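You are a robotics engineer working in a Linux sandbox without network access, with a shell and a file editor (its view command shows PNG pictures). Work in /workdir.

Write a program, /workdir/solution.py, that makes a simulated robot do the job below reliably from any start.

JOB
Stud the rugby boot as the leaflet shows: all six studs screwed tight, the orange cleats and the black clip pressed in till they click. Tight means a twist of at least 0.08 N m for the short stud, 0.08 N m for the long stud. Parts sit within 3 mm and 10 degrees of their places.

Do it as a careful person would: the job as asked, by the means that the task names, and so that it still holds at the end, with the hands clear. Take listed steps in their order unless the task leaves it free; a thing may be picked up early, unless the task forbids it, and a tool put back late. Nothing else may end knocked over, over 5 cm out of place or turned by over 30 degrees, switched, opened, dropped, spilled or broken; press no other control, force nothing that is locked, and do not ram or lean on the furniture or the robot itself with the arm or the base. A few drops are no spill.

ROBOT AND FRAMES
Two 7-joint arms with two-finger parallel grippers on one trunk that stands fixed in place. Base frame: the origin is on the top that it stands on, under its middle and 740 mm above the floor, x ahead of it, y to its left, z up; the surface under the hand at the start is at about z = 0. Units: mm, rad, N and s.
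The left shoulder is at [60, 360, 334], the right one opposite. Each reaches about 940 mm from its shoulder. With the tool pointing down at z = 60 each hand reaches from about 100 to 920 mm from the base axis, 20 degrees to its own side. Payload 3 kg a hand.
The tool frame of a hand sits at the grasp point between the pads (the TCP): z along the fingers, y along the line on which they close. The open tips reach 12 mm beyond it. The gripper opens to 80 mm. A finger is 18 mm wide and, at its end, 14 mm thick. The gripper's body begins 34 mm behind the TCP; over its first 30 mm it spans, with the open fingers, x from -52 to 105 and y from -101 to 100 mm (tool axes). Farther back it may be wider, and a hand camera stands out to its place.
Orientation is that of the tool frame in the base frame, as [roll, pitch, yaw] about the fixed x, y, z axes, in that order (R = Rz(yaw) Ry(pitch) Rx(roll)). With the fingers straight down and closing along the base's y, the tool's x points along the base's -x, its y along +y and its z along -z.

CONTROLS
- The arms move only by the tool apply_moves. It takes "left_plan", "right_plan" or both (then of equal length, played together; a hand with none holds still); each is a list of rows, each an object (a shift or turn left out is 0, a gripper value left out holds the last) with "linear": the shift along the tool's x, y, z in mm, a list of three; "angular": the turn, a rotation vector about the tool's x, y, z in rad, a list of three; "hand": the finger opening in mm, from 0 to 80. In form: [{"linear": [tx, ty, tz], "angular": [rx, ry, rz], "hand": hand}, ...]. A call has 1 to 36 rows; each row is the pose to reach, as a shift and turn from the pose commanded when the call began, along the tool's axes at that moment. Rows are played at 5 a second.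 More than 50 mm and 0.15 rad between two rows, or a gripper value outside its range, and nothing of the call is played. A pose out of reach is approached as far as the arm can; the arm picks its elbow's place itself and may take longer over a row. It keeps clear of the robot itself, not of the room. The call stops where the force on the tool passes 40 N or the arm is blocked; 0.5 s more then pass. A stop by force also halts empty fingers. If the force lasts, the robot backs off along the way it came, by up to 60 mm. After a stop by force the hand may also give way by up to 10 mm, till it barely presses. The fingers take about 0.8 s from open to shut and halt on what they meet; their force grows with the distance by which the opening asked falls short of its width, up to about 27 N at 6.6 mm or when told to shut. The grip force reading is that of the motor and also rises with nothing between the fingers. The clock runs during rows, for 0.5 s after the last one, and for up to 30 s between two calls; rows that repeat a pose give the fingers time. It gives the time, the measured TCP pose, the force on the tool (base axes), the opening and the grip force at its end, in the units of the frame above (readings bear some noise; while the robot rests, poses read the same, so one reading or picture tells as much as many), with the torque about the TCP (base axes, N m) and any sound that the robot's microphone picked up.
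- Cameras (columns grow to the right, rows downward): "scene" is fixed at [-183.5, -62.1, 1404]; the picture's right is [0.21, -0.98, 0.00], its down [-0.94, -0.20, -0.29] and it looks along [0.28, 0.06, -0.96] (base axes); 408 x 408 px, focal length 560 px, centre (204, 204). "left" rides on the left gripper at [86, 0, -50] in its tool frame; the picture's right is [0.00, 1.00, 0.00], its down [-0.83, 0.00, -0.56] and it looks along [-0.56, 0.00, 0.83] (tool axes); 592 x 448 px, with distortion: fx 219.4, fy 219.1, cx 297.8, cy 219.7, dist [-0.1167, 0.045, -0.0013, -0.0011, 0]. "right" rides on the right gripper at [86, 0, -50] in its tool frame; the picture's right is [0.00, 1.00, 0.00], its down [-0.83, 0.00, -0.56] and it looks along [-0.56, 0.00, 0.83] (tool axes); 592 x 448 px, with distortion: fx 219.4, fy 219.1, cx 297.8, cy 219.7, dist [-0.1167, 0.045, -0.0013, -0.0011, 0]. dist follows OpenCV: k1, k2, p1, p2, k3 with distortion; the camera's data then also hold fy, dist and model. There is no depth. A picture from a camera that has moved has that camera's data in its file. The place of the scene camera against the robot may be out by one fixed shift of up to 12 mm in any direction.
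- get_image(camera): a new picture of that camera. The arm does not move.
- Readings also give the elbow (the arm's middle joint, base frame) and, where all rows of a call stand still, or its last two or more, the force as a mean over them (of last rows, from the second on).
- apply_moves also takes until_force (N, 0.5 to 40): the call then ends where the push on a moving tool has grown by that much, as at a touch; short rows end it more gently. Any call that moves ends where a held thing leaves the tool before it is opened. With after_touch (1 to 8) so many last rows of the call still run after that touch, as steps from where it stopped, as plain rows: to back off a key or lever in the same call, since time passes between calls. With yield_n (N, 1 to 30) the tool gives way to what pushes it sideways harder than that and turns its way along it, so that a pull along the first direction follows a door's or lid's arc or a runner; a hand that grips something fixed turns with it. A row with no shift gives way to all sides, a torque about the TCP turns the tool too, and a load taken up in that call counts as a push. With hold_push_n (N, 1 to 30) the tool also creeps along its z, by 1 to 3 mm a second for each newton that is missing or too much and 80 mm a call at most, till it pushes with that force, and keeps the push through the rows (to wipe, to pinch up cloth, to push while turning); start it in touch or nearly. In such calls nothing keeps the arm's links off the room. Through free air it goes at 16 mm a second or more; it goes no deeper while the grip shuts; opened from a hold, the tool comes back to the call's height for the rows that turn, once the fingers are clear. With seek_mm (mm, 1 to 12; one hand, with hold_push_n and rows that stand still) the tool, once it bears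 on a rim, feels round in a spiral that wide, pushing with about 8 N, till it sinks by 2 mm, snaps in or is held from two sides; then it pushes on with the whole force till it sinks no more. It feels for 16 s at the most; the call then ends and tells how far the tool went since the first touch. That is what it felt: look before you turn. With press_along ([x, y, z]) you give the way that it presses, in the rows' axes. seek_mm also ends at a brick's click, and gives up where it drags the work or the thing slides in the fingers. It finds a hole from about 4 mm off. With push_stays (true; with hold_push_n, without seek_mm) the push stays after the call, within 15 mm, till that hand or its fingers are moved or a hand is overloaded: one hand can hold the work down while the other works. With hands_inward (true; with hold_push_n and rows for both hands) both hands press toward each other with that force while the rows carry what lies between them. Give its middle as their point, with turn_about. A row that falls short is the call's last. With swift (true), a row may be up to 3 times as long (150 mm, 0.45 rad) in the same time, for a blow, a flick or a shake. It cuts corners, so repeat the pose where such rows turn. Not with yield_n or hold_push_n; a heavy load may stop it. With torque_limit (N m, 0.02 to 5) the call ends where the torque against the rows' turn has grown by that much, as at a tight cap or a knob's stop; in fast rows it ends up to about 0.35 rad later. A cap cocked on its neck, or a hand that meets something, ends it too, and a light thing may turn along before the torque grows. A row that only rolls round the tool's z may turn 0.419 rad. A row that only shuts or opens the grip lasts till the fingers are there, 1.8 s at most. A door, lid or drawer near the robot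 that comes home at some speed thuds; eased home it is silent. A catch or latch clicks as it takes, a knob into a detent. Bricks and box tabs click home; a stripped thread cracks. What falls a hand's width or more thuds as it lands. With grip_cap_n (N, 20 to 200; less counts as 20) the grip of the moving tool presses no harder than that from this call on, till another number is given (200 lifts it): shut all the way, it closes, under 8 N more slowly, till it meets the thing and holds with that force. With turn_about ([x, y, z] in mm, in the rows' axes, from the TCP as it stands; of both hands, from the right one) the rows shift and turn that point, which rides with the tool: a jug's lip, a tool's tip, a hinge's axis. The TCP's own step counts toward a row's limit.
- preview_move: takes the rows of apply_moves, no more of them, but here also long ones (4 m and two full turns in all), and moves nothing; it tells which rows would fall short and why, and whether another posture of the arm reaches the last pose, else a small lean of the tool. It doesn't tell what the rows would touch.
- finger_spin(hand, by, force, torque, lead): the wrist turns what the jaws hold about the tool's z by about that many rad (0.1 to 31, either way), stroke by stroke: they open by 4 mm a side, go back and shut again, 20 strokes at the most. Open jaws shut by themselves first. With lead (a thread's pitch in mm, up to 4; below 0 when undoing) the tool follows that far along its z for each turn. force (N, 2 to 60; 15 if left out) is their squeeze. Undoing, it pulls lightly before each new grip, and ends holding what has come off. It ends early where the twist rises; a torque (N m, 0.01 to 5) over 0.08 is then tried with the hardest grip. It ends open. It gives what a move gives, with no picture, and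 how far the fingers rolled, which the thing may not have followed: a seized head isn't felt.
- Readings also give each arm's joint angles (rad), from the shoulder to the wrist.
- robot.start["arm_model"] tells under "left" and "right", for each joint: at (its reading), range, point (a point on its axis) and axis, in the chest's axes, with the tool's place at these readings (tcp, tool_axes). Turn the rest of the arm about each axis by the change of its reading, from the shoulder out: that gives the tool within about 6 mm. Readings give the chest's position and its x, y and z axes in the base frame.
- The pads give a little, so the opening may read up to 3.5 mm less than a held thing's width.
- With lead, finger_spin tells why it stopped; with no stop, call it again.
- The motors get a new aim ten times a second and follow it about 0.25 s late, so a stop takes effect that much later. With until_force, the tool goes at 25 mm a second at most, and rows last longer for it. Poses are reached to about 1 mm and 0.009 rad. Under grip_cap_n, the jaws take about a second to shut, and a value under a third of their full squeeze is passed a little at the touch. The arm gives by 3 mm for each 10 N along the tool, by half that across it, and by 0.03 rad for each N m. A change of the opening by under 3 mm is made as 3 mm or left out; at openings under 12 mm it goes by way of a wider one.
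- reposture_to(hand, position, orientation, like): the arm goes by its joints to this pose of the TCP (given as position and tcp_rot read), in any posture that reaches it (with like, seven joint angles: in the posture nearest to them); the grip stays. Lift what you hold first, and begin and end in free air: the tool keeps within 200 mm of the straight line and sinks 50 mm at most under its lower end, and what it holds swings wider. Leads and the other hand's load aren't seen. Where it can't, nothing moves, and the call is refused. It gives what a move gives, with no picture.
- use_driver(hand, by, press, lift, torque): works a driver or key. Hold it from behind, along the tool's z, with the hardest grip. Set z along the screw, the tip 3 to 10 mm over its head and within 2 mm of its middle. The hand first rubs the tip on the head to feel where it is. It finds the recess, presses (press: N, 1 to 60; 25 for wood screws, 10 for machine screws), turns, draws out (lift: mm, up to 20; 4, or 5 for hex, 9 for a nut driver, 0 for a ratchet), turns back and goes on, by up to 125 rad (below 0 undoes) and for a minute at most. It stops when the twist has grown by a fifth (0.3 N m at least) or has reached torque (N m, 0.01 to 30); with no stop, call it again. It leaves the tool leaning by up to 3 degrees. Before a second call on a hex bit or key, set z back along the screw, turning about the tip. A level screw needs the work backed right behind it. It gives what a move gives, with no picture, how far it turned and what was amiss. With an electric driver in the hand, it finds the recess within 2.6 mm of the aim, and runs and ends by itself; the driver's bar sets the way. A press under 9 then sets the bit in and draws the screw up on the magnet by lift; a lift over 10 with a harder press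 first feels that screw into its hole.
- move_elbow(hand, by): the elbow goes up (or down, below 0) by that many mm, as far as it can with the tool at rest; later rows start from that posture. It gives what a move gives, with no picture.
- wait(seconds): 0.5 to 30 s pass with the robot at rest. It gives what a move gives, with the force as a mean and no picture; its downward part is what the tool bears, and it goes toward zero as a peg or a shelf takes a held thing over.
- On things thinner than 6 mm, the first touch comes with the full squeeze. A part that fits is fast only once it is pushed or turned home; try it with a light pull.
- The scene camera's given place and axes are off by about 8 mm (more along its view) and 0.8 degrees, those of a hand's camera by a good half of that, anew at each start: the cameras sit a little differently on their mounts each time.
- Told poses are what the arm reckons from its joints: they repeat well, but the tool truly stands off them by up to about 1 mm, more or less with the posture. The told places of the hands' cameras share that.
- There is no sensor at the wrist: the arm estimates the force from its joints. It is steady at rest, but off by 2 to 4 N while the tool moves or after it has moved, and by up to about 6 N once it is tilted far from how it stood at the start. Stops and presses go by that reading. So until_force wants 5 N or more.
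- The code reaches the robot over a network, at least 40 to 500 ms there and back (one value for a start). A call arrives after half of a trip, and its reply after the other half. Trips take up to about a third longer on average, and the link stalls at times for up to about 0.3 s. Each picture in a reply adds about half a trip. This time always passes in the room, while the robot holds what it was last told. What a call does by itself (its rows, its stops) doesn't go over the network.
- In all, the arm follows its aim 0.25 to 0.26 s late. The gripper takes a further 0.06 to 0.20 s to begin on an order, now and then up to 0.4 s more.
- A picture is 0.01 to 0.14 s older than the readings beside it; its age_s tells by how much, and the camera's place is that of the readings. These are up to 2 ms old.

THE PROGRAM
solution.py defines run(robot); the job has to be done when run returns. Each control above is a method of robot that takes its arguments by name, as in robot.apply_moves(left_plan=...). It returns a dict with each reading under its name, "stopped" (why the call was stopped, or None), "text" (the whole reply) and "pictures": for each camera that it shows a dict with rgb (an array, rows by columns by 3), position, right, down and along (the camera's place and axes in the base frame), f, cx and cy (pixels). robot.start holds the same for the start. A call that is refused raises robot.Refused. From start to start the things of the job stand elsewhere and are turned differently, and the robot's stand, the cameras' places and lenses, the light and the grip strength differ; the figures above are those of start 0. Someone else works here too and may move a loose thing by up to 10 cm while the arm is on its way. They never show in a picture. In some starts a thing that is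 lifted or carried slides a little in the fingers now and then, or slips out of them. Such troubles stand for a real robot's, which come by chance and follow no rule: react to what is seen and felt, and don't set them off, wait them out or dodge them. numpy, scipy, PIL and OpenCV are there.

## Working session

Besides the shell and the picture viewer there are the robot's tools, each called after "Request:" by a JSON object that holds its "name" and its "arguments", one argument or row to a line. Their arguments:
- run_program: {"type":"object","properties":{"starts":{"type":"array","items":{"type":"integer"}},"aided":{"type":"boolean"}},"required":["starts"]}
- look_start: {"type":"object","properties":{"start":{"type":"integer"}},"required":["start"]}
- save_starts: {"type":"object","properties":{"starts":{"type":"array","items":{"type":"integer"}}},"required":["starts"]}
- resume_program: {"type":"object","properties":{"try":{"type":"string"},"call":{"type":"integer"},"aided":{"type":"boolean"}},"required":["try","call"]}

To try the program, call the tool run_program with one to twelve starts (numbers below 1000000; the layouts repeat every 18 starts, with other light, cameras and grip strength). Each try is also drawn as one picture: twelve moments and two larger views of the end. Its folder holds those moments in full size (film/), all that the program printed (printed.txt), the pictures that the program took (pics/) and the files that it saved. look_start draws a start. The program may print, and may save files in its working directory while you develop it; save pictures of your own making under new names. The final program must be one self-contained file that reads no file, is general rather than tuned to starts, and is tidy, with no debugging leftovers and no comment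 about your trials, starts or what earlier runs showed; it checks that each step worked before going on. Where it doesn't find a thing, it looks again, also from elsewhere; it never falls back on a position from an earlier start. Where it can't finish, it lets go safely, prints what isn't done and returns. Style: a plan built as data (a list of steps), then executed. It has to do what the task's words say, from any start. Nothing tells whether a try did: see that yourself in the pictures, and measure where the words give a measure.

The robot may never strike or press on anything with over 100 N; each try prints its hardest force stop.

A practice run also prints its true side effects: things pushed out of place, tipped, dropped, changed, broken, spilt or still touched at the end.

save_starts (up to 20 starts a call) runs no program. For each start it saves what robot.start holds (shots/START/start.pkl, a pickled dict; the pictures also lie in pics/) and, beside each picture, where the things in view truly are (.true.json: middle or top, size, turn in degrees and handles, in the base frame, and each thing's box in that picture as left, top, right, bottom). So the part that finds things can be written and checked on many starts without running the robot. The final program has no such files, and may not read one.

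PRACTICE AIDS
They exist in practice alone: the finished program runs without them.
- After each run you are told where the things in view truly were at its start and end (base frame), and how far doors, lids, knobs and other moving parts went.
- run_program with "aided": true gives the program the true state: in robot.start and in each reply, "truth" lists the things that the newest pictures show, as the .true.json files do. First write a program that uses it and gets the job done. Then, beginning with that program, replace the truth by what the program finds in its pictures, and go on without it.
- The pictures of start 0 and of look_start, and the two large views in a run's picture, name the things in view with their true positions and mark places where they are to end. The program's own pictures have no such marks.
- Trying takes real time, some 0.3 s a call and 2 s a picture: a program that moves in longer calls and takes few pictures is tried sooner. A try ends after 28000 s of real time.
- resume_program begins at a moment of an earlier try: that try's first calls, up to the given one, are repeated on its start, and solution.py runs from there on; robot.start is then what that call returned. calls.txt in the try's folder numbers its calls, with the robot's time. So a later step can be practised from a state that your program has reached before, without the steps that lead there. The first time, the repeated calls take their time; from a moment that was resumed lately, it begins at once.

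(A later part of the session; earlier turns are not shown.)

Request:
{"name": "run_program", "arguments": {
  "starts": [109,110,111,112,113,114,115,116,117,118,119,120]
}}

```text
start 109: the program ran to its end; ended at 2613 s after 1635 calls; force stops 0; side effects: none; picture: runs/040_start109/film.png
truly, at the start (base frame, mm): long stud middle [364.0, 65.0, 8.0], turned -170.0 degrees; long stud middle [419.0, 65.0, 8.0], turned 122.0 degrees; short stud middle [239.0, 213.0, 8.0], turned 53.0 degrees; short stud middle [311.0, 235.0, 8.0], turned -146.0 degrees; short stud middle [181.0, 102.0, 8.0], turned 59.0 degrees; short stud middle [437.0, -188.0, 8.0], turned 73.0 degrees; grip cleat middle [139.0, -170.0, 6.0], turned -45.0 degrees; grip cleat middle [210.0, -184.0, 6.0], turned 53.0 degrees; grip cleat middle [383.0, -201.0, 6.0], turned 147.0 degrees; grip cleat middle [195.0, -441.0, 6.0], turned 157.0 degrees; shank clip middle [411.0, -40.0, 8.0], turned -97.0 degrees; leaflet middle [567.0, -104.0, 133.0], turned -90.0 degrees; stud holder middle [305.0, 147.0, 8.0], turned -97.0 degrees; parts bin middle [551.0, 345.0, 63.0], turned -87.0 degrees; rugby boot middle [306.0, -100.0, 79.0], turned -90.0 degrees; cleat holder middle [316.0, -340.0, 8.0], turned -90.0 degrees
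truly, at the end (base frame, mm): long stud middle [331.0, -8.0, 127.0], turned 91.0 degrees; long stud middle [288.0, -5.0, 127.0], turned 88.0 degrees; short stud middle [333.0, -135.0, 133.0], turned 88.0 degrees; short stud middle [272.0, -131.0, 133.0], turned 86.0 degrees; short stud middle [268.0, -174.0, 133.0], turned -93.0 degrees; short stud middle [325.0, -178.0, 133.0], turned 86.0 degrees; grip cleat middle [331.0, -48.0, 125.0], turned 87.0 degrees; grip cleat middle [284.0, -44.0, 125.0], turned 86.0 degrees; grip cleat middle [299.0, -154.0, 131.0], turned 86.0 degrees; grip cleat middle [292.0, -204.0, 130.0], turned -93.0 degrees; shank clip middle [307.0, -91.0, 127.0], turned 86.0 degrees; parts bin middle [551.0, 345.0, 63.0], turned -87.0 degrees; clipboard middle [551.0, -545.0, 9.0], turned -176.0 degrees; cleat holder middle [316.0, -340.0, 8.0], turned -90.0 degrees; calculator middle [551.0, 745.0, 10.0], turned -102.0 degrees
screw in short stud 1: the right hand stopped 26 mm short on its way (stopped in row 6 (right hand): the held thing left the tool; the commanded pose is now the measured one)
press in cleat 2: the right hand is empty
press in cleat 3: the right hand stopped 544 mm short on its way (stopped in row 6 (right hand): the held thing left the tool; the commanded pose is now the measured one)
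The boot is studded.

start 110: the program ran to its end; ended at 2189 s after 1360 calls; force stops 0; side effects: none; picture: runs/040_start110/film.png
truly, at the start (base frame, mm): long stud middle [237.0, 224.0, 8.0], turned -15.0 degrees; long stud middle [443.0, -47.0, 8.0], turned 145.0 degrees; short stud middle [330.0, 101.0, 8.0], turned 135.0 degrees; short stud middle [264.0, 8.0, 8.0], turned -19.0 degrees; short stud middle [498.0, 129.0, 8.0], turned -99.0 degrees; short stud middle [457.0, 132.0, 8.0], turned 140.0 degrees; grip cleat middle [475.0, -94.0, 6.0], turned -83.0 degrees; grip cleat middle [284.0, -55.0, 6.0], turned 40.0 degrees; grip cleat middle [190.0, -147.0, 6.0], turned 159.0 degrees; grip cleat middle [240.0, 68.0, 6.0], turned -98.0 degrees; shank clip middle [464.0, 55.0, 8.0], turned -173.0 degrees; leaflet middle [623.0, -50.0, 133.0], turned -90.0 degrees; parts bin middle [601.0, 395.0, 63.0], turned -87.0 degrees; stud holder middle [366.0, 185.0, 8.0], turned -90.0 degrees; rugby boot middle [356.0, -50.0, 79.0], turned -90.0 degrees; clipboard middle [601.0, -495.0, 9.0], turned -176.0 degrees
truly, at the end (base frame, mm): long stud middle [339.0, 48.0, 127.0], turned 86.0 degrees; long stud middle [381.0, 44.0, 127.0], turned 86.0 degrees; short stud middle [379.0, -82.0, 132.0], turned 84.0 degrees; short stud middle [370.0, -126.0, 132.0], turned 85.0 degrees; short stud middle [312.0, -120.0, 132.0], turned 84.0 degrees; short stud middle [318.0, -76.0, 132.0], turned 84.0 degrees; grip cleat middle [380.0, 5.0, 125.0], turned 82.0 degrees; grip cleat middle [336.0, -150.0, 129.0], turned 85.0 degrees; grip cleat middle [333.0, 10.0, 125.0], turned 83.0 degrees; grip cleat middle [345.0, -101.0, 131.0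], turned 83.0 degrees; shank clip middle [354.0, -38.0, 127.0], turned -96.0 degrees; parts bin middle [601.0, 395.0, 63.0], turned -87.0 degrees; clipboard middle [601.0, -495.0, 9.0], turned -176.0 degrees; cleat holder middle [366.0, -290.0, 8.0], turned -90.0 degrees; stud holder middle [366.0, 185.0, 8.0], turned -90.0 degrees
screw in long stud 2: the right hand is empty
The boot is studded.

start 111: the program ran to its end; ended at 2228 s after 1360 calls; force stops 0; side effects: none; picture: runs/040_start111/film.png
truly, at the start (base frame, mm): long stud middle [426.0, 345.0, 8.0], turned 61.0 degrees; long stud middle [263.0, 373.0, 8.0], turned 133.0 degrees; short stud middle [475.0, 56.0, 8.0], turned -81.0 degrees; short stud middle [250.0, 184.0, 8.0], turned -133.0 degrees; short stud middle [268.0, 23.0, 8.0], turned -178.0 degrees; short stud middle [493.0, 188.0, 8.0], turned -83.0 degrees; grip cleat middle [212.0, 60.0, 6.0], turned 152.0 degrees; grip cleat middle [229.0, -62.0, 6.0], turned -152.0 degrees; grip cleat middle [410.0, -297.0, 6.0], turned 153.0 degrees; grip cleat middle [485.0, -127.0, 6.0], turned 171.0 degrees; shank clip middle [472.0, 1.0, 8.0], turned -158.0 degrees; rugby boot middle [356.0, 50.0, 79.0], turned -90.0 degrees; leaflet middle [623.0, 50.0, 133.0], turned -90.0 degrees; stud holder middle [319.0, 293.0, 8.0], turned -113.0 degrees
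truly, at the end (base frame, mm): long stud middle [379.0, 146.0, 127.0], turned 87.0 degrees; long stud middle [337.0, 149.0, 127.0], turned 87.0 degrees; short stud middle [381.0, 20.0, 132.0], turned 87.0 degrees; short stud middle [374.0, -24.0, 132.0], turned 87.0 degrees; short stud middle [316.0, -20.0, 132.0], turned 86.0 degrees; short stud middle [320.0, 24.0, 132.0], turned 26.0 degrees; grip cleat middle [348.0, 0.0, 130.0], turned 85.0 degrees; grip cleat middle [333.0, 110.0, 125.0], turned 85.0 degrees; grip cleat middle [340.0, -50.0, 129.0], turned 86.0 degrees; grip cleat middle [379.0, 107.0, 125.0], turned 85.0 degrees; shank clip middle [355.0, 63.0, 127.0], turned 86.0 degrees; parts bin middle [601.0, 495.0, 63.0], turned -87.0 degrees; clipboard middle [601.0, -395.0, 9.0], turned -176.0 degrees; stud holder middle [319.0, 293.0, 8.0], turned -113.0 degrees; cleat holder middle [366.0, -190.0, 8.0], turned -90.0 degrees
The boot is studded.

start 112: the program ran to its end; ended at 2919 s after 1479 calls; force stops 0; side effects: none; picture: runs/040_start112/film.png
truly, at the start (base frame, mm): long stud middle [269.0, 46.0, 8.0], turned 121.0 degrees; long stud middle [245.0, -13.0, 8.0], turned 58.0 degrees; short stud middle [278.0, 239.0, 8.0], turned -116.0 degrees; short stud middle [474.0, 89.0, 8.0], turned -94.0 degrees; short stud middle [440.0, 12.0, 8.0], turned -123.0 degrees; short stud middle [387.0, 306.0, 8.0], turned -27.0 degrees; grip cleat middle [477.0, -216.0, 6.0], turned -136.0 degrees; grip cleat middle [266.0, -201.0, 6.0], turned 52.0 degrees; grip cleat middle [449.0, -39.0, 6.0], turned -142.0 degrees; grip cleat middle [174.0, -70.0, 6.0], turned 149.0 degrees; shank clip middle [237.0, -86.0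, 8.0], turned 30.0 degrees; leaflet middle [619.0, -25.0, 133.0], turned -91.0 degrees; parts bin middle [601.0, 395.0, 63.0], turned -87.0 degrees; rugby boot middle [356.0, -50.0, 79.0], turned -90.0 degrees; stud holder middle [366.0, 185.0, 8.0], turned -90.0 degrees; cleat holder middle [366.0, -290.0, 8.0], turned -90.0 degrees
truly, at the end (base frame, mm): long stud middle [339.0, 50.0, 127.0], turned 85.0 degrees; long stud middle [381.0, 46.0, 127.0], turned 86.0 degrees; short stud middle [379.0, -81.0, 132.0], turned 86.0 degrees; short stud middle [318.0, -75.0, 132.0], turned 85.0 degrees; short stud middle [371.0, -124.0, 132.0], turned 86.0 degrees; short stud middle [314.0, -119.0, 132.0], turned 84.0 degrees; grip cleat middle [333.0, 11.0, 125.0], turned 84.0 degrees; grip cleat middle [346.0, -100.0, 130.0], turned 83.0 degrees; grip cleat middle [337.0, -149.0, 128.0], turned 86.0 degrees; grip cleat middle [380.0, 6.0, 125.0], turned 84.0 degrees; shank clip middle [354.0, -37.0, 127.0], turned -95.0 degrees; parts bin middle [601.0, 395.0, 63.0], turned -87.0 degrees; clipboard middle [601.0, -495.0, 9.0], turned -176.0 degrees; cleat holder middle [366.0, -290.0, 8.0], turned -90.0 degrees; stud holder middle [366.0, 185.0, 8.0], turned -90.0 degrees
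The boot is studded.

start 113: the program ran to its end; ended at 2295 s after 1405 calls; force stops 0; side effects: none; picture: runs/040_start113/film.png
truly, at the start (base frame, mm): long stud middle [264.0, 408.0, 8.0], turned 158.0 degrees; long stud middle [278.0, 247.0, 8.0], turned 59.0 degrees; short stud middle [227.0, 194.0, 8.0], turned 130.0 degrees; short stud middle [468.0, 402.0, 8.0], turned -49.0 degrees; short stud middle [356.0, 304.0, 8.0], turned -107.0 degrees; short stud middle [442.0, 48.0, 8.0], turned -14.0 degrees; grip cleat middle [439.0, 247.0, 6.0], turned 10.0 degrees; grip cleat middle [214.0, 90.0, 6.0], turned -63.0 degrees; grip cleat middle [318.0, -20.0, 6.0], turned -54.0 degrees; grip cleat middle [450.0, -20.0, 6.0], turned -31.0 degrees; shank clip middle [121.0, -148.0, 8.0], turned -132.0 degrees; rugby boot middle [356.0, 150.0, 79.0], turned -90.0 degrees; leaflet middle [600.0, 115.0, 133.0], turned -95.0 degrees; parts bin middle [601.0, 595.0, 63.0], turned -87.0 degrees
truly, at the end (base frame, mm): long stud middle [378.0, 247.0, 127.0], turned 87.0 degrees; long stud middle [336.0, 249.0, 127.0], turned 88.0 degrees; short stud middle [376.0, 76.0, 132.0], turned 88.0 degrees; short stud middle [321.0, 123.0, 132.0], turned 87.0 degrees; short stud middle [382.0, 120.0, 132.0], turned 88.0 degrees; short stud middle [318.0, 79.0, 132.0], turned 87.0 degrees; grip cleat middle [379.0, 207.0, 125.0], turned 84.0 degrees; grip cleat middle [343.0, 50.0, 129.0], turned 86.0 degrees; grip cleat middle [332.0, 210.0, 125.0], turned 86.0 degrees; grip cleat middle [349.0, 100.0, 131.0], turned 86.0 degrees; shank clip middle [355.0, 163.0, 127.0], turned 88.0 degrees; stud holder middle [366.0, 385.0,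 8.0], turned -90.0 degrees; parts bin middle [601.0, 595.0, 63.0], turned -87.0 degrees; rugby boot middle [352.0, 151.0, 79.0], turned -93.0 degrees; clipboard middle [601.0, -295.0, 9.0], turned -176.0 degrees
The boot is studded.

start 114: the program ran to its end; ended at 2510 s after 1361 calls; force stops 0; side effects: none; picture: runs/040_start114/film.png
truly, at the start (base frame, mm): long stud middle [222.0, 164.0, 8.0], turned -158.0 degrees; long stud middle [446.0, -15.0, 8.0], turned -70.0 degrees; short stud middle [246.0, -27.0, 8.0], turned -168.0 degrees; short stud middle [494.0, 133.0, 8.0], turned -146.0 degrees; short stud middle [407.0, 407.0, 8.0], turned -109.0 degrees; short stud middle [434.0, 57.0, 8.0], turned 151.0 degrees; grip cleat middle [170.0, -134.0, 6.0], turned 132.0 degrees; grip cleat middle [473.0, -103.0, 6.0], turned 65.0 degrees; grip cleat middle [343.0, -307.0, 6.0], turned 22.0 degrees; grip cleat middle [335.0, -110.0, 6.0], turned 165.0 degrees; shank clip middle [416.0, -73.0, 7.0], turned 87.0 degrees; parts bin middle [601.0, 495.0, 63.0], turned -87.0 degrees; leaflet middle [623.0, 50.0, 133.0], turned -90.0 degrees; cleat holder middle [366.0, -190.0, 8.0], turned -90.0 degrees; stud holder middle [366.0, 285.0, 8.0], turned -90.0 degrees; rugby boot middle [356.0, 50.0, 79.0], turned -90.0 degrees
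truly, at the end (base frame, mm): long stud middle [378.0, 145.0, 127.0], turned 88.0 degrees; long stud middle [336.0, 149.0, 127.0], turned 86.0 degrees; short stud middle [371.0, -25.0, 132.0], turned 86.0 degrees; short stud middle [318.0, 24.0, 132.0], turned 86.0 degrees; short stud middle [379.0, 19.0, 132.0], turned 85.0 degrees; short stud middle [313.0, -20.0, 132.0], turned 86.0 degrees; grip cleat middle [338.0, -50.0, 129.0], turned 86.0 degrees; grip cleat middle [378.0, 106.0, 125.0], turned 84.0 degrees; grip cleat middle [345.0, -1.0, 131.0], turned 85.0 degrees; grip cleat middle [331.0, 110.0, 125.0], turned 85.0 degrees; shank clip middle [353.0, 63.0, 127.0], turned 85.0 degrees; parts bin middle [601.0, 495.0, 63.0], turned -87.0 degrees; clipboard middle [601.0, -395.0, 9.0], turned -176.0 degrees; stud holder middle [366.0, 285.0, 8.0], turned -90.0 degrees; cleat holder middle [366.0, -190.0, 8.0], turned -90.0 degrees
The boot is studded.

start 115: the program ran to its end; ended at 2677 s after 1667 calls; force stops 0; side effects: none; picture: runs/040_start115/film.png
truly, at the start (base frame, mm): long stud middle [397.0, 447.0, 8.0], turned -157.0 degrees; long stud middle [266.0, 232.0, 8.0], turned -133.0 degrees; short stud middle [287.0, 462.0, 8.0], turned -127.0 degrees; short stud middle [455.0, 221.0, 8.0], turned -73.0 degrees; short stud middle [393.0, 328.0, 8.0], turned -79.0 degrees; short stud middle [312.0, 307.0, 8.0], turned 70.0 degrees; grip cleat middle [314.0, 226.0, 18.0], turned -121.0 degrees; grip cleat middle [253.0, -85.0, 6.0], turned 147.0 degrees; grip cleat middle [403.0, -207.0, 6.0], turned 78.0 degrees; grip cleat middle [438.0, 104.0, 6.0], turned -16.0 degrees; shank clip middle [158.0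, -125.0, 8.0], turned 168.0 degrees; leaflet middle [605.0, 124.0, 133.0], turned -90.0 degrees; rugby boot middle [356.0, 150.0, 79.0], turned -90.0 degrees; cleat holder middle [366.0, -90.0, 8.0], turned -90.0 degrees; stud holder middle [366.0, 385.0, 8.0], turned -90.0 degrees
truly, at the end (base frame, mm): long stud middle [336.0, 247.0, 127.0], turned 86.0 degrees; long stud middle [378.0, 244.0, 127.0], turned 146.0 degrees; short stud middle [373.0, 74.0, 132.0], turned 87.0 degrees; short stud middle [380.0, 118.0, 132.0], turned 87.0 degrees; short stud middle [319.0, 122.0, 132.0], turned 87.0 degrees; short stud middle [316.0, 78.0, 132.0], turned 87.0 degrees; grip cleat middle [347.0, 98.0, 131.0], turned 86.0 degrees; grip cleat middle [332.0, 208.0, 125.0], turned 87.0 degrees; grip cleat middle [378.0, 205.0, 125.0], turned 86.0 degrees; grip cleat middle [340.0, 48.0, 129.0], turned 86.0 degrees; shank clip middle [354.0, 161.0, 127.0], turned 86.0 degrees; stud holder middle [366.0, 385.0, 8.0], turned -90.0 degrees; parts bin middle [601.0, 595.0, 63.0], turned -87.0 degrees; rugby boot middle [350.0, 149.0, 79.0], turned -94.0 degrees; clipboard middle [601.0, -295.0, 9.0], turned -176.0 degrees
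press in cleat 4: the left hand stopped 169 mm short on its way (stopped in row 3 (left hand): the held thing left the tool; the commanded pose is now the measured one)
press in cleat 4: the left hand is empty
The boot is studded.

start 116: the program ran to its end; ended at 2279 s after 1367 calls; force stops 0; side effects: none; picture: runs/040_start116/film.png
truly, at the start (base frame, mm): long stud middle [182.0, -85.0, 8.0], turned 36.0 degrees; long stud middle [389.0, 174.0, 8.0], turned -23.0 degrees; short stud middle [209.0, 288.0, 8.0], turned -43.0 degrees; short stud middle [187.0, 201.0, 8.0], turned -35.0 degrees; short stud middle [214.0, -6.0, 8.0], turned -35.0 degrees; short stud middle [246.0, 143.0, 8.0], turned 178.0 degrees; grip cleat middle [178.0, -144.0, 6.0], turned 147.0 degrees; grip cleat middle [420.0, -151.0, 6.0], turned 156.0 degrees; grip cleat middle [393.0, -105.0, 6.0], turned -170.0 degrees; grip cleat middle [402.0, 11.0, 6.0], turned 35.0 degrees; shank clip middle [376.0, -391.0, 8.0], turned 12.0 degrees; clipboard middle [551.0, -445.0, 9.0], turned -176.0 degrees; leaflet middle [573.0, 0.0, 133.0], turned -90.0 degrees; rugby boot middle [306.0, 0.0, 79.0], turned -90.0 degrees; cleat holder middle [316.0, -240.0, 8.0], turned -90.0 degrees
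truly, at the end (base frame, mm): long stud middle [330.0, 94.0, 127.0], turned 85.0 degrees; long stud middle [288.0, 99.0, 127.0], turned 84.0 degrees; short stud middle [319.0, -75.0, 132.0], turned 84.0 degrees; short stud middle [262.0, -69.0, 132.0], turned 83.0 degrees; short stud middle [328.0, -32.0, 132.0], turned 84.0 degrees; short stud middle [267.0, -26.0, 132.0], turned 84.0 degrees; grip cleat middle [285.0, -100.0, 129.0], turned 83.0 degrees; grip cleat middle [283.0, 60.0, 125.0], turned 84.0 degrees; grip cleat middle [294.0, -51.0, 131.0], turned 82.0 degrees; grip cleat middle [328.0, 55.0, 124.0], turned 84.0 degrees; shank clip middle [304.0, 12.0, 127.0], turned -96.0 degrees; parts bin middle [551.0, 445.0, 63.0], turned -87.0 degrees; clipboard middle [551.0, -445.0, 9.0], turned -176.0 degrees; cleat holder middle [316.0, -240.0, 8.0], turned -90.0 degrees; stud holder middle [316.0, 235.0, 8.0], turned -90.0 degrees
The boot is studded.

start 117: the program ran to its end; ended at 2340 s after 1383 calls; force stops 0; side effects: none; picture: runs/040_start117/film.png
truly, at the start (base frame, mm): long stud middle [391.0, 340.0, 8.0], turned 118.0 degrees; long stud middle [223.0, 323.0, 8.0], turned 102.0 degrees; short stud middle [389.0, 7.0, 8.0], turned 5.0 degrees; short stud middle [183.0, 51.0, 8.0], turned 171.0 degrees; short stud middle [455.0, 259.0, 8.0], turned 33.0 degrees; short stud middle [222.0, 151.0, 8.0], turned 153.0 degrees; grip cleat middle [390.0, -50.0, 6.0], turned -164.0 degrees; grip cleat middle [441.0, -116.0, 6.0], turned 41.0 degrees; grip cleat middle [119.0, -217.0, 6.0], turned 96.0 degrees; grip cleat middle [194.0, -91.0, 6.0], turned -102.0 degrees; shank clip middle [179.0, -14.0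, 8.0], turned -16.0 degrees; leaflet middle [573.0, 0.0, 133.0], turned -90.0 degrees; rugby boot middle [306.0, 0.0, 79.0], turned -90.0 degrees; stud holder middle [316.0, 235.0, 8.0], turned -90.0 degrees; parts bin middle [551.0, 445.0, 63.0], turned -87.0 degrees
truly, at the end (base frame, mm): long stud middle [285.0, 96.0, 127.0], turned 87.0 degrees; long stud middle [328.0, 93.0, 127.0], turned 85.0 degrees; short stud middle [263.0, -72.0, 132.0], turned 85.0 degrees; short stud middle [267.0, -29.0, 133.0], turned 86.0 degrees; short stud middle [321.0, -77.0, 132.0], turned 87.0 degrees; short stud middle [328.0, -33.0, 132.0], turned 85.0 degrees; grip cleat middle [281.0, 57.0, 125.0], turned 85.0 degrees; grip cleat middle [327.0, 54.0, 125.0], turned 85.0 degrees; grip cleat middle [295.0, -53.0, 131.0], turned 85.0 degrees; grip cleat middle [287.0, -102.0, 129.0], turned 86.0 degrees; shank clip middle [303.0, 10.0, 127.0], turned -95.0 degrees; parts bin middle [551.0, 445.0, 63.0], turned -87.0 degrees; clipboard middle [551.0, -445.0, 9.0], turned -176.0 degrees; cleat holder middle [316.0, -240.0, 8.0], turned -90.0 degrees; stud holder middle [316.0, 235.0, 8.0], turned -90.0 degrees
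press in cleat 1: the right hand is empty
The boot is studded.

start 118: the program ran to its end; ended at 2530 s after 1359 calls; force stops 0; side effects: none; picture: runs/040_start118/film.png
truly, at the start (base frame, mm): long stud middle [253.0, 276.0, 8.0], turned -16.0 degrees; long stud middle [237.0, 323.0, 8.0], turned -71.0 degrees; short stud middle [410.0, 456.0, 8.0], turned -46.0 degrees; short stud middle [501.0, 309.0, 8.0], turned 119.0 degrees; short stud middle [393.0, 313.0, 8.0], turned 150.0 degrees; short stud middle [460.0, 44.0, 8.0], turned -137.0 degrees; grip cleat middle [447.0, 260.0, 6.0], turned -127.0 degrees; grip cleat middle [181.0, -172.0, 6.0], turned 101.0 degrees; grip cleat middle [205.0, 68.0, 6.0], turned 155.0 degrees; grip cleat middle [193.0, -16.0, 6.0], turned -72.0 degrees; shank clip middle [181.0, 124.0, 8.0], turned 51.0 degrees; leaflet middle [623.0, 150.0, 133.0], turned -90.0 degrees; parts bin middle [601.0, 595.0, 63.0], turned -87.0 degrees; stud holder middle [349.0, 367.0, 8.0], turned -82.0 degrees; rugby boot middle [356.0, 150.0, 79.0], turned -90.0 degrees
truly, at the end (base frame, mm): long stud middle [381.0, 241.0, 127.0], turned 84.0 degrees; long stud middle [339.0, 246.0, 127.0], turned 84.0 degrees; short stud middle [317.0, 121.0, 133.0], turned 24.0 degrees; short stud middle [311.0, 78.0, 132.0], turned 84.0 degrees; short stud middle [368.0, 72.0, 132.0], turned 85.0 degrees; short stud middle [377.0, 115.0, 133.0], turned 84.0 degrees; grip cleat middle [344.0, 97.0, 131.0], turned 84.0 degrees; grip cleat middle [334.0, 47.0, 129.0], turned 81.0 degrees; grip cleat middle [379.0, 202.0, 125.0], turned 84.0 degrees; grip cleat middle [334.0, 207.0, 124.0], turned 84.0 degrees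; shank clip middle [353.0, 159.0, 127.0], turned 84.0 degrees; stud holder middle [349.0, 367.0, 8.0], turned -82.0 degrees; parts bin middle [601.0, 595.0, 63.0], turned -87.0 degrees; rugby boot middle [349.0, 147.0, 79.0], turned -96.0 degrees; clipboard middle [601.0, -295.0, 9.0], turned -176.0 degrees
The boot is studded.

start 119: the program ran to its end; ended at 775 s after 507 calls; force stops 0; side effects: bt boot tipped; picture: runs/040_start119/film.png
truly, at the start (base frame, mm): long stud middle [222.0, -22.0, 8.0], turned 0.0 degrees; long stud middle [266.0, 233.0, 8.0], turned -95.0 degrees; short stud middle [498.0, 276.0, 8.0], turned -166.0 degrees; short stud middle [439.0, 2.0, 8.0], turned 47.0 degrees; short stud middle [284.0, 164.0, 8.0], turned -98.0 degrees; short stud middle [474.0, 87.0, 8.0], turned 176.0 degrees; grip cleat middle [157.0, -131.0, 6.0], turned -146.0 degrees; grip cleat middle [382.0, -299.0, 6.0], turned -110.0 degrees; grip cleat middle [275.0, -64.0, 6.0], turned -7.0 degrees; grip cleat middle [488.0, -41.0, 6.0], turned -29.0 degrees; shank clip middle [153.0, -55.0, 8.0], turned -23.0 degrees; leaflet middle [623.0, 50.0, 133.0], turned -90.0 degrees; parts bin middle [601.0, 495.0, 63.0], turned -87.0 degrees; rugby boot middle [356.0, 50.0, 79.0], turned -90.0 degrees; stud holder middle [366.0, 285.0, 8.0], turned -90.0 degrees
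truly, at the end (base frame, mm): long stud middle [457.0, 184.0, 51.0], turned -72.0 degrees; short stud middle [498.0, 276.0, 8.0], turned -166.0 degrees; short stud middle [438.0, 2.0, 8.0], turned 47.0 degrees; short stud middle [284.0, 164.0, 8.0], turned -98.0 degrees; short stud middle [492.0, 102.0, 8.0], turned -147.0 degrees; grip cleat middle [157.0, -131.0, 6.0], turned -146.0 degrees; grip cleat middle [382.0, -299.0, 6.0], turned -110.0 degrees; grip cleat middle [275.0, -64.0, 6.0], turned -7.0 degrees; grip cleat middle [488.0, -41.0, 6.0], turned -29.0 degrees; shank clip middle [153.0, -55.0, 8.0], turned -23.0 degrees; parts bin middle [601.0, 495.0, 63.0], turned -87.0 degrees; clipboard middle [601.0, -395.0, 9.0], turned -176.0 degrees; stud holder middle [366.0, 285.0, 8.0], turned -90.0 degrees; cleat holder middle [366.0, -190.0, 8.0], turned -90.0 degrees
screw in long stud 2: the long stud is not tight after 33 rad
screw in long stud 2: the long stud is not tight after 33 rad
screw in long stud 2: the long stud is not tight after 33 rad
screw in long stud 2: the long stud is not tight after 33 rad
screw in long stud 2: the long stud is not tight after 33 rad
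screw in long stud 2: the long stud is not tight after 33 rad
screw in long stud 2: the long stud is not tight after 33 rad
screw in long stud 2: the long stud is not tight after 33 rad
screw in long stud 2: the long stud is not tight after 33 rad
screw in long stud 2: the long stud is not tight after 33 rad
Not done: screw in long stud 2; screw in short stud 1; screw in short stud 2; screw in short stud 3; screw in short stud 4; press in cleat 1; press in cleat 2; press in cleat 3; press in cleat 4; press in clip 1; see that all is latched, with the hands clear

start 120: the program ran to its end; ended at 2556 s after 1212 calls; force stops 0; side effects: none; picture: runs/040_start120/film.png
truly, at the start (base frame, mm): long stud middle [438.0, -64.0, 8.0], turned 46.0 degrees; long stud middle [306.0, 359.0, 8.0], turned 8.0 degrees; short stud middle [244.0, 125.0, 8.0], turned -70.0 degrees; short stud middle [246.0, 191.0, 8.0], turned -105.0 degrees; short stud middle [367.0, 393.0, 8.0], turned 78.0 degrees; short stud middle [427.0, 142.0, 8.0], turned -153.0 degrees; grip cleat middle [407.0, -222.0, 6.0], turned -116.0 degrees; grip cleat middle [399.0, -143.0, 6.0], turned 5.0 degrees; grip cleat middle [284.0, 26.0, 6.0], turned -145.0 degrees; grip cleat middle [360.0, -328.0, 6.0], turned -95.0 degrees; shank clip middle [222.0, -82.0, 7.0], turned -114.0 degrees; leaflet middle [615.0, 18.0, 133.0], turned -88.0 degrees; parts bin middle [601.0, 495.0, 63.0], turned -87.0 degrees; stud holder middle [366.0, 285.0, 8.0], turned -90.0 degrees; rugby boot middle [356.0, 50.0, 79.0], turned -90.0 degrees; clipboard middle [601.0, -395.0, 9.0], turned -176.0 degrees
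truly, at the end (base frame, mm): long stud middle [380.0, 147.0, 128.0], turned 85.0 degrees; long stud middle [338.0, 152.0, 128.0], turned 85.0 degrees; short stud middle [378.0, 21.0, 132.0], turned 85.0 degrees; short stud middle [369.0, -22.0, 131.0], turned 85.0 degrees; short stud middle [317.0, 27.0, 132.0], turned 85.0 degrees; short stud middle [312.0, -17.0, 131.0], turned 84.0 degrees; grip cleat middle [332.0, 113.0, 125.0], turned 83.0 degrees; grip cleat middle [379.0, 108.0, 125.0], turned 82.0 degrees; grip cleat middle [298.0, 25.0, 6.0], turned -172.0 degrees; grip cleat middle [344.0, 2.0, 130.0], turned 83.0 degrees; shank clip middle [222.0, -82.0, 7.0], turned -114.0 degrees; parts bin middle [601.0, 495.0, 63.0], turned -87.0 degrees; clipboard middle [601.0, -395.0, 9.0], turned -176.0 degrees; stud holder middle [366.0, 285.0, 8.0], turned -90.0 degrees
press in cleat 1: the right hand is empty
press in cleat 4: the left hand is empty
press in cleat 4: no hand has room to grip the cleat at [298.  25.]
press in cleat 4: no hand has room to grip the cleat at [298.  25.]
press in cleat 4: no hand has room to grip the cleat at [298.  25.]
press in cleat 4: no hand has room to grip the cleat at [298.  25.]
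press in cleat 4: no hand has room to grip the cleat at [298.  25.]
press in cleat 4: no hand has room to grip the cleat at [298.  25.]
press in cleat 4: no hand has room to grip the cleat at [298.  25.]
press in cleat 4: no hand has room to grip the cleat at [298.  25.]
press in cleat 4: no hand has room to grip the cleat at [298.  25.]
Not done: press in cleat 4; press in clip 1; see that all is latched, with the hands clear
```

```bash
cd /workdir/runs/040_start119; ls; ls pics | wc -l; grep -n -E "finger_spin|thud|heard" calls.txt | head -40; wc -l calls.txt; sed -n 150,330p calls.txt | cut -c1-170
```

```text
calls.txt
film
film.png
pics
printed.txt
solution.py
102
190:190 318.1 s finger_spin
191:191 329.9 s finger_spin
317:317 557.1 s finger_spin
337:337 578.1 s finger_spin
355:355 599.6 s finger_spin
376:376 623.2 s finger_spin
397:397 646.5 s finger_spin
418:418 670.1 s finger_spin
439:439 693.9 s finger_spin
457:457 715.0 s finger_spin
478:478 739.0 s finger_spin
496:496 760.1 s finger_spin
507 calls.txt
150 211.5 s apply_moves
151 212.7 s apply_moves
152 215.5 s apply_moves
153 216.5 s apply_moves
154 219.3 s apply_moves
155 220.1 s apply_moves
156 221.1 s apply_moves
157 223.9 s apply_moves
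158 224.9 s apply_moves
159 227.8 s apply_moves
160 228.6 s apply_moves
161 229.8 s apply_moves
162 232.6 s apply_moves
163 233.6 s apply_moves
164 236.4 s apply_moves
165 237.2 s apply_moves
166 238.4 s apply_moves
167 242.1 s apply_moves
168 243.8 s apply_moves
169 246.6 s apply_moves
170 247.4 s apply_moves
171 249.0 s apply_moves
172 251.8 s apply_moves
173 253.0 s apply_moves
174 255.8 s apply_moves
175 256.6 s apply_moves
176 257.6 s apply_moves
177 260.4 s apply_moves
178 261.4 s apply_moves
179 264.1 s apply_moves
180 264.9 s apply_moves
181 265.9 s apply_moves
182 269.9 s apply_moves
183 270.9 s apply_moves
184 273.7 s apply_moves
185 274.5 s apply_moves
186 275.7 s apply_moves
187 278.5 s apply_moves
188 279.5 s apply_moves
189 282.3 s apply_moves
190 318.1 s finger_spin
191 329.9 s finger_spin
192 330.7 s apply_moves
193 332.1 s apply_moves
194 332.3 s preview_move
195 333.3 s apply_moves
196 334.1 s apply_moves
197 334.2 s get_image
198 336.1 s apply_moves
199 336.3 s preview_move
200 340.9 s apply_moves
201 341.7 s apply_moves
202 341.8 s get_image
203 346.4 s apply_moves
204 346.7 s preview_move
205 350.3 s apply_moves
206 351.7 s apply_moves
207 351.8 s get_image
208 353.0 s apply_moves
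209 354.3 s apply_moves
210 355.3 s apply_moves
211 356.2 s apply_moves
212 357.6 s apply_moves
213 358.3 s preview_move
214 363.1 s apply_moves
215 365.7 s apply_moves
216 366.5 s apply_moves
217 368.3 s apply_moves
218 369.3 s apply_moves
219 370.5 s apply_moves
220 370.9 s preview_move
221 374.0 s apply_moves
222 376.0 s reposture_to
223 377.8 s apply_moves
224 377.9 s preview_move
225 382.5 s apply_moves
226 383.5 s apply_moves
227 384.3 s apply_moves
228 384.4 s get_image
229 387.4 s apply_moves
230 387.7 s preview_move
231 392.1 s apply_moves
232 392.9 s apply_moves
233 393.0 s get_image
234 394.1 s apply_moves
235 395.4 s apply_moves
236 396.4 s apply_moves
237 397.6 s apply_moves
238 398.6 s apply_moves
239 400.0 s apply_moves
240 401.3 s apply_moves
241 401.6 s preview_move
242 405.7 s apply_moves
243 406.5 s apply_moves
244 407.3 s apply_moves
245 407.5 s preview_move
246 410.4 s apply_moves
247 411.2 s apply_moves
248 412.6 s apply_moves
249 413.4 s apply_moves
250 414.2 s apply_moves
251 415.4 s apply_moves
252 416.6 s apply_moves
253 418.0 s apply_moves
254 418.2 s preview_move
255 421.5 s apply_moves
256 421.7 s preview_move
257 425.4 s apply_moves
258 426.2 s apply_moves
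259 426.3 s get_image
260 427.7 s apply_moves
261 428.5 s apply_moves
262 430.3 s apply_moves
263 432.7 s apply_moves
264 433.5 s apply_moves
265 433.6 s get_image
266 435.0 s apply_moves
267 435.8 s apply_moves
268 435.9 s get_image
269 437.3 s apply_moves
270 438.3 s apply_moves
271 441.1 s apply_moves
272 441.9 s apply_moves
273 442.9 s apply_moves
274 445.6 s apply_moves
275 447.1 s apply_moves
276 449.9 s apply_moves
277 450.7 s apply_moves
278 451.9 s apply_moves
279 455.1 s apply_moves
280 456.1 s apply_moves
281 458.8 s apply_moves
282 459.6 s apply_moves
283 460.8 s apply_moves
284 463.6 s apply_moves
285 465.1 s apply_moves
286 467.8 s apply_moves
287 468.6 s apply_moves
288 469.9 s apply_moves
289 472.7 s apply_moves
290 474.1 s apply_moves
291 476.9 s apply_moves
292 477.7 s apply_moves
293 478.7 s apply_moves
294 481.5 s apply_moves
295 482.5 s apply_moves
296 485.3 s apply_moves
297 486.1 s apply_moves
298 487.3 s apply_moves
299 490.1 s apply_moves
300 491.1 s apply_moves
301 493.8 s apply_moves
302 494.6 s apply_moves
303 495.8 s apply_moves
304 498.6 s apply_moves
305 499.6 s apply_moves
306 502.4 s apply_moves
307 503.2 s apply_moves
308 504.4 s apply_moves
309 507.3 s apply_moves
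310 508.3 s apply_moves
311 511.1 s apply_moves
312 511.9 s apply_moves
313 513.0 s apply_moves
314 516.0 s apply_moves
315 517.0 s apply_moves
316 519.9 s apply_moves
317 557.1 s finger_spin
318 557.9 s apply_moves
319 559.0 s apply_moves
320 560.5 s apply_moves
321 560.7 s preview_move
322 562.0 s apply_moves
323 562.8 s apply_moves
324 562.9 s get_image
325 564.5 s apply_moves
326 564.7 s preview_move
327 565.5 s apply_moves
328 566.3 s apply_moves
329 566.6 s get_image
330 567.1 s preview_move
```

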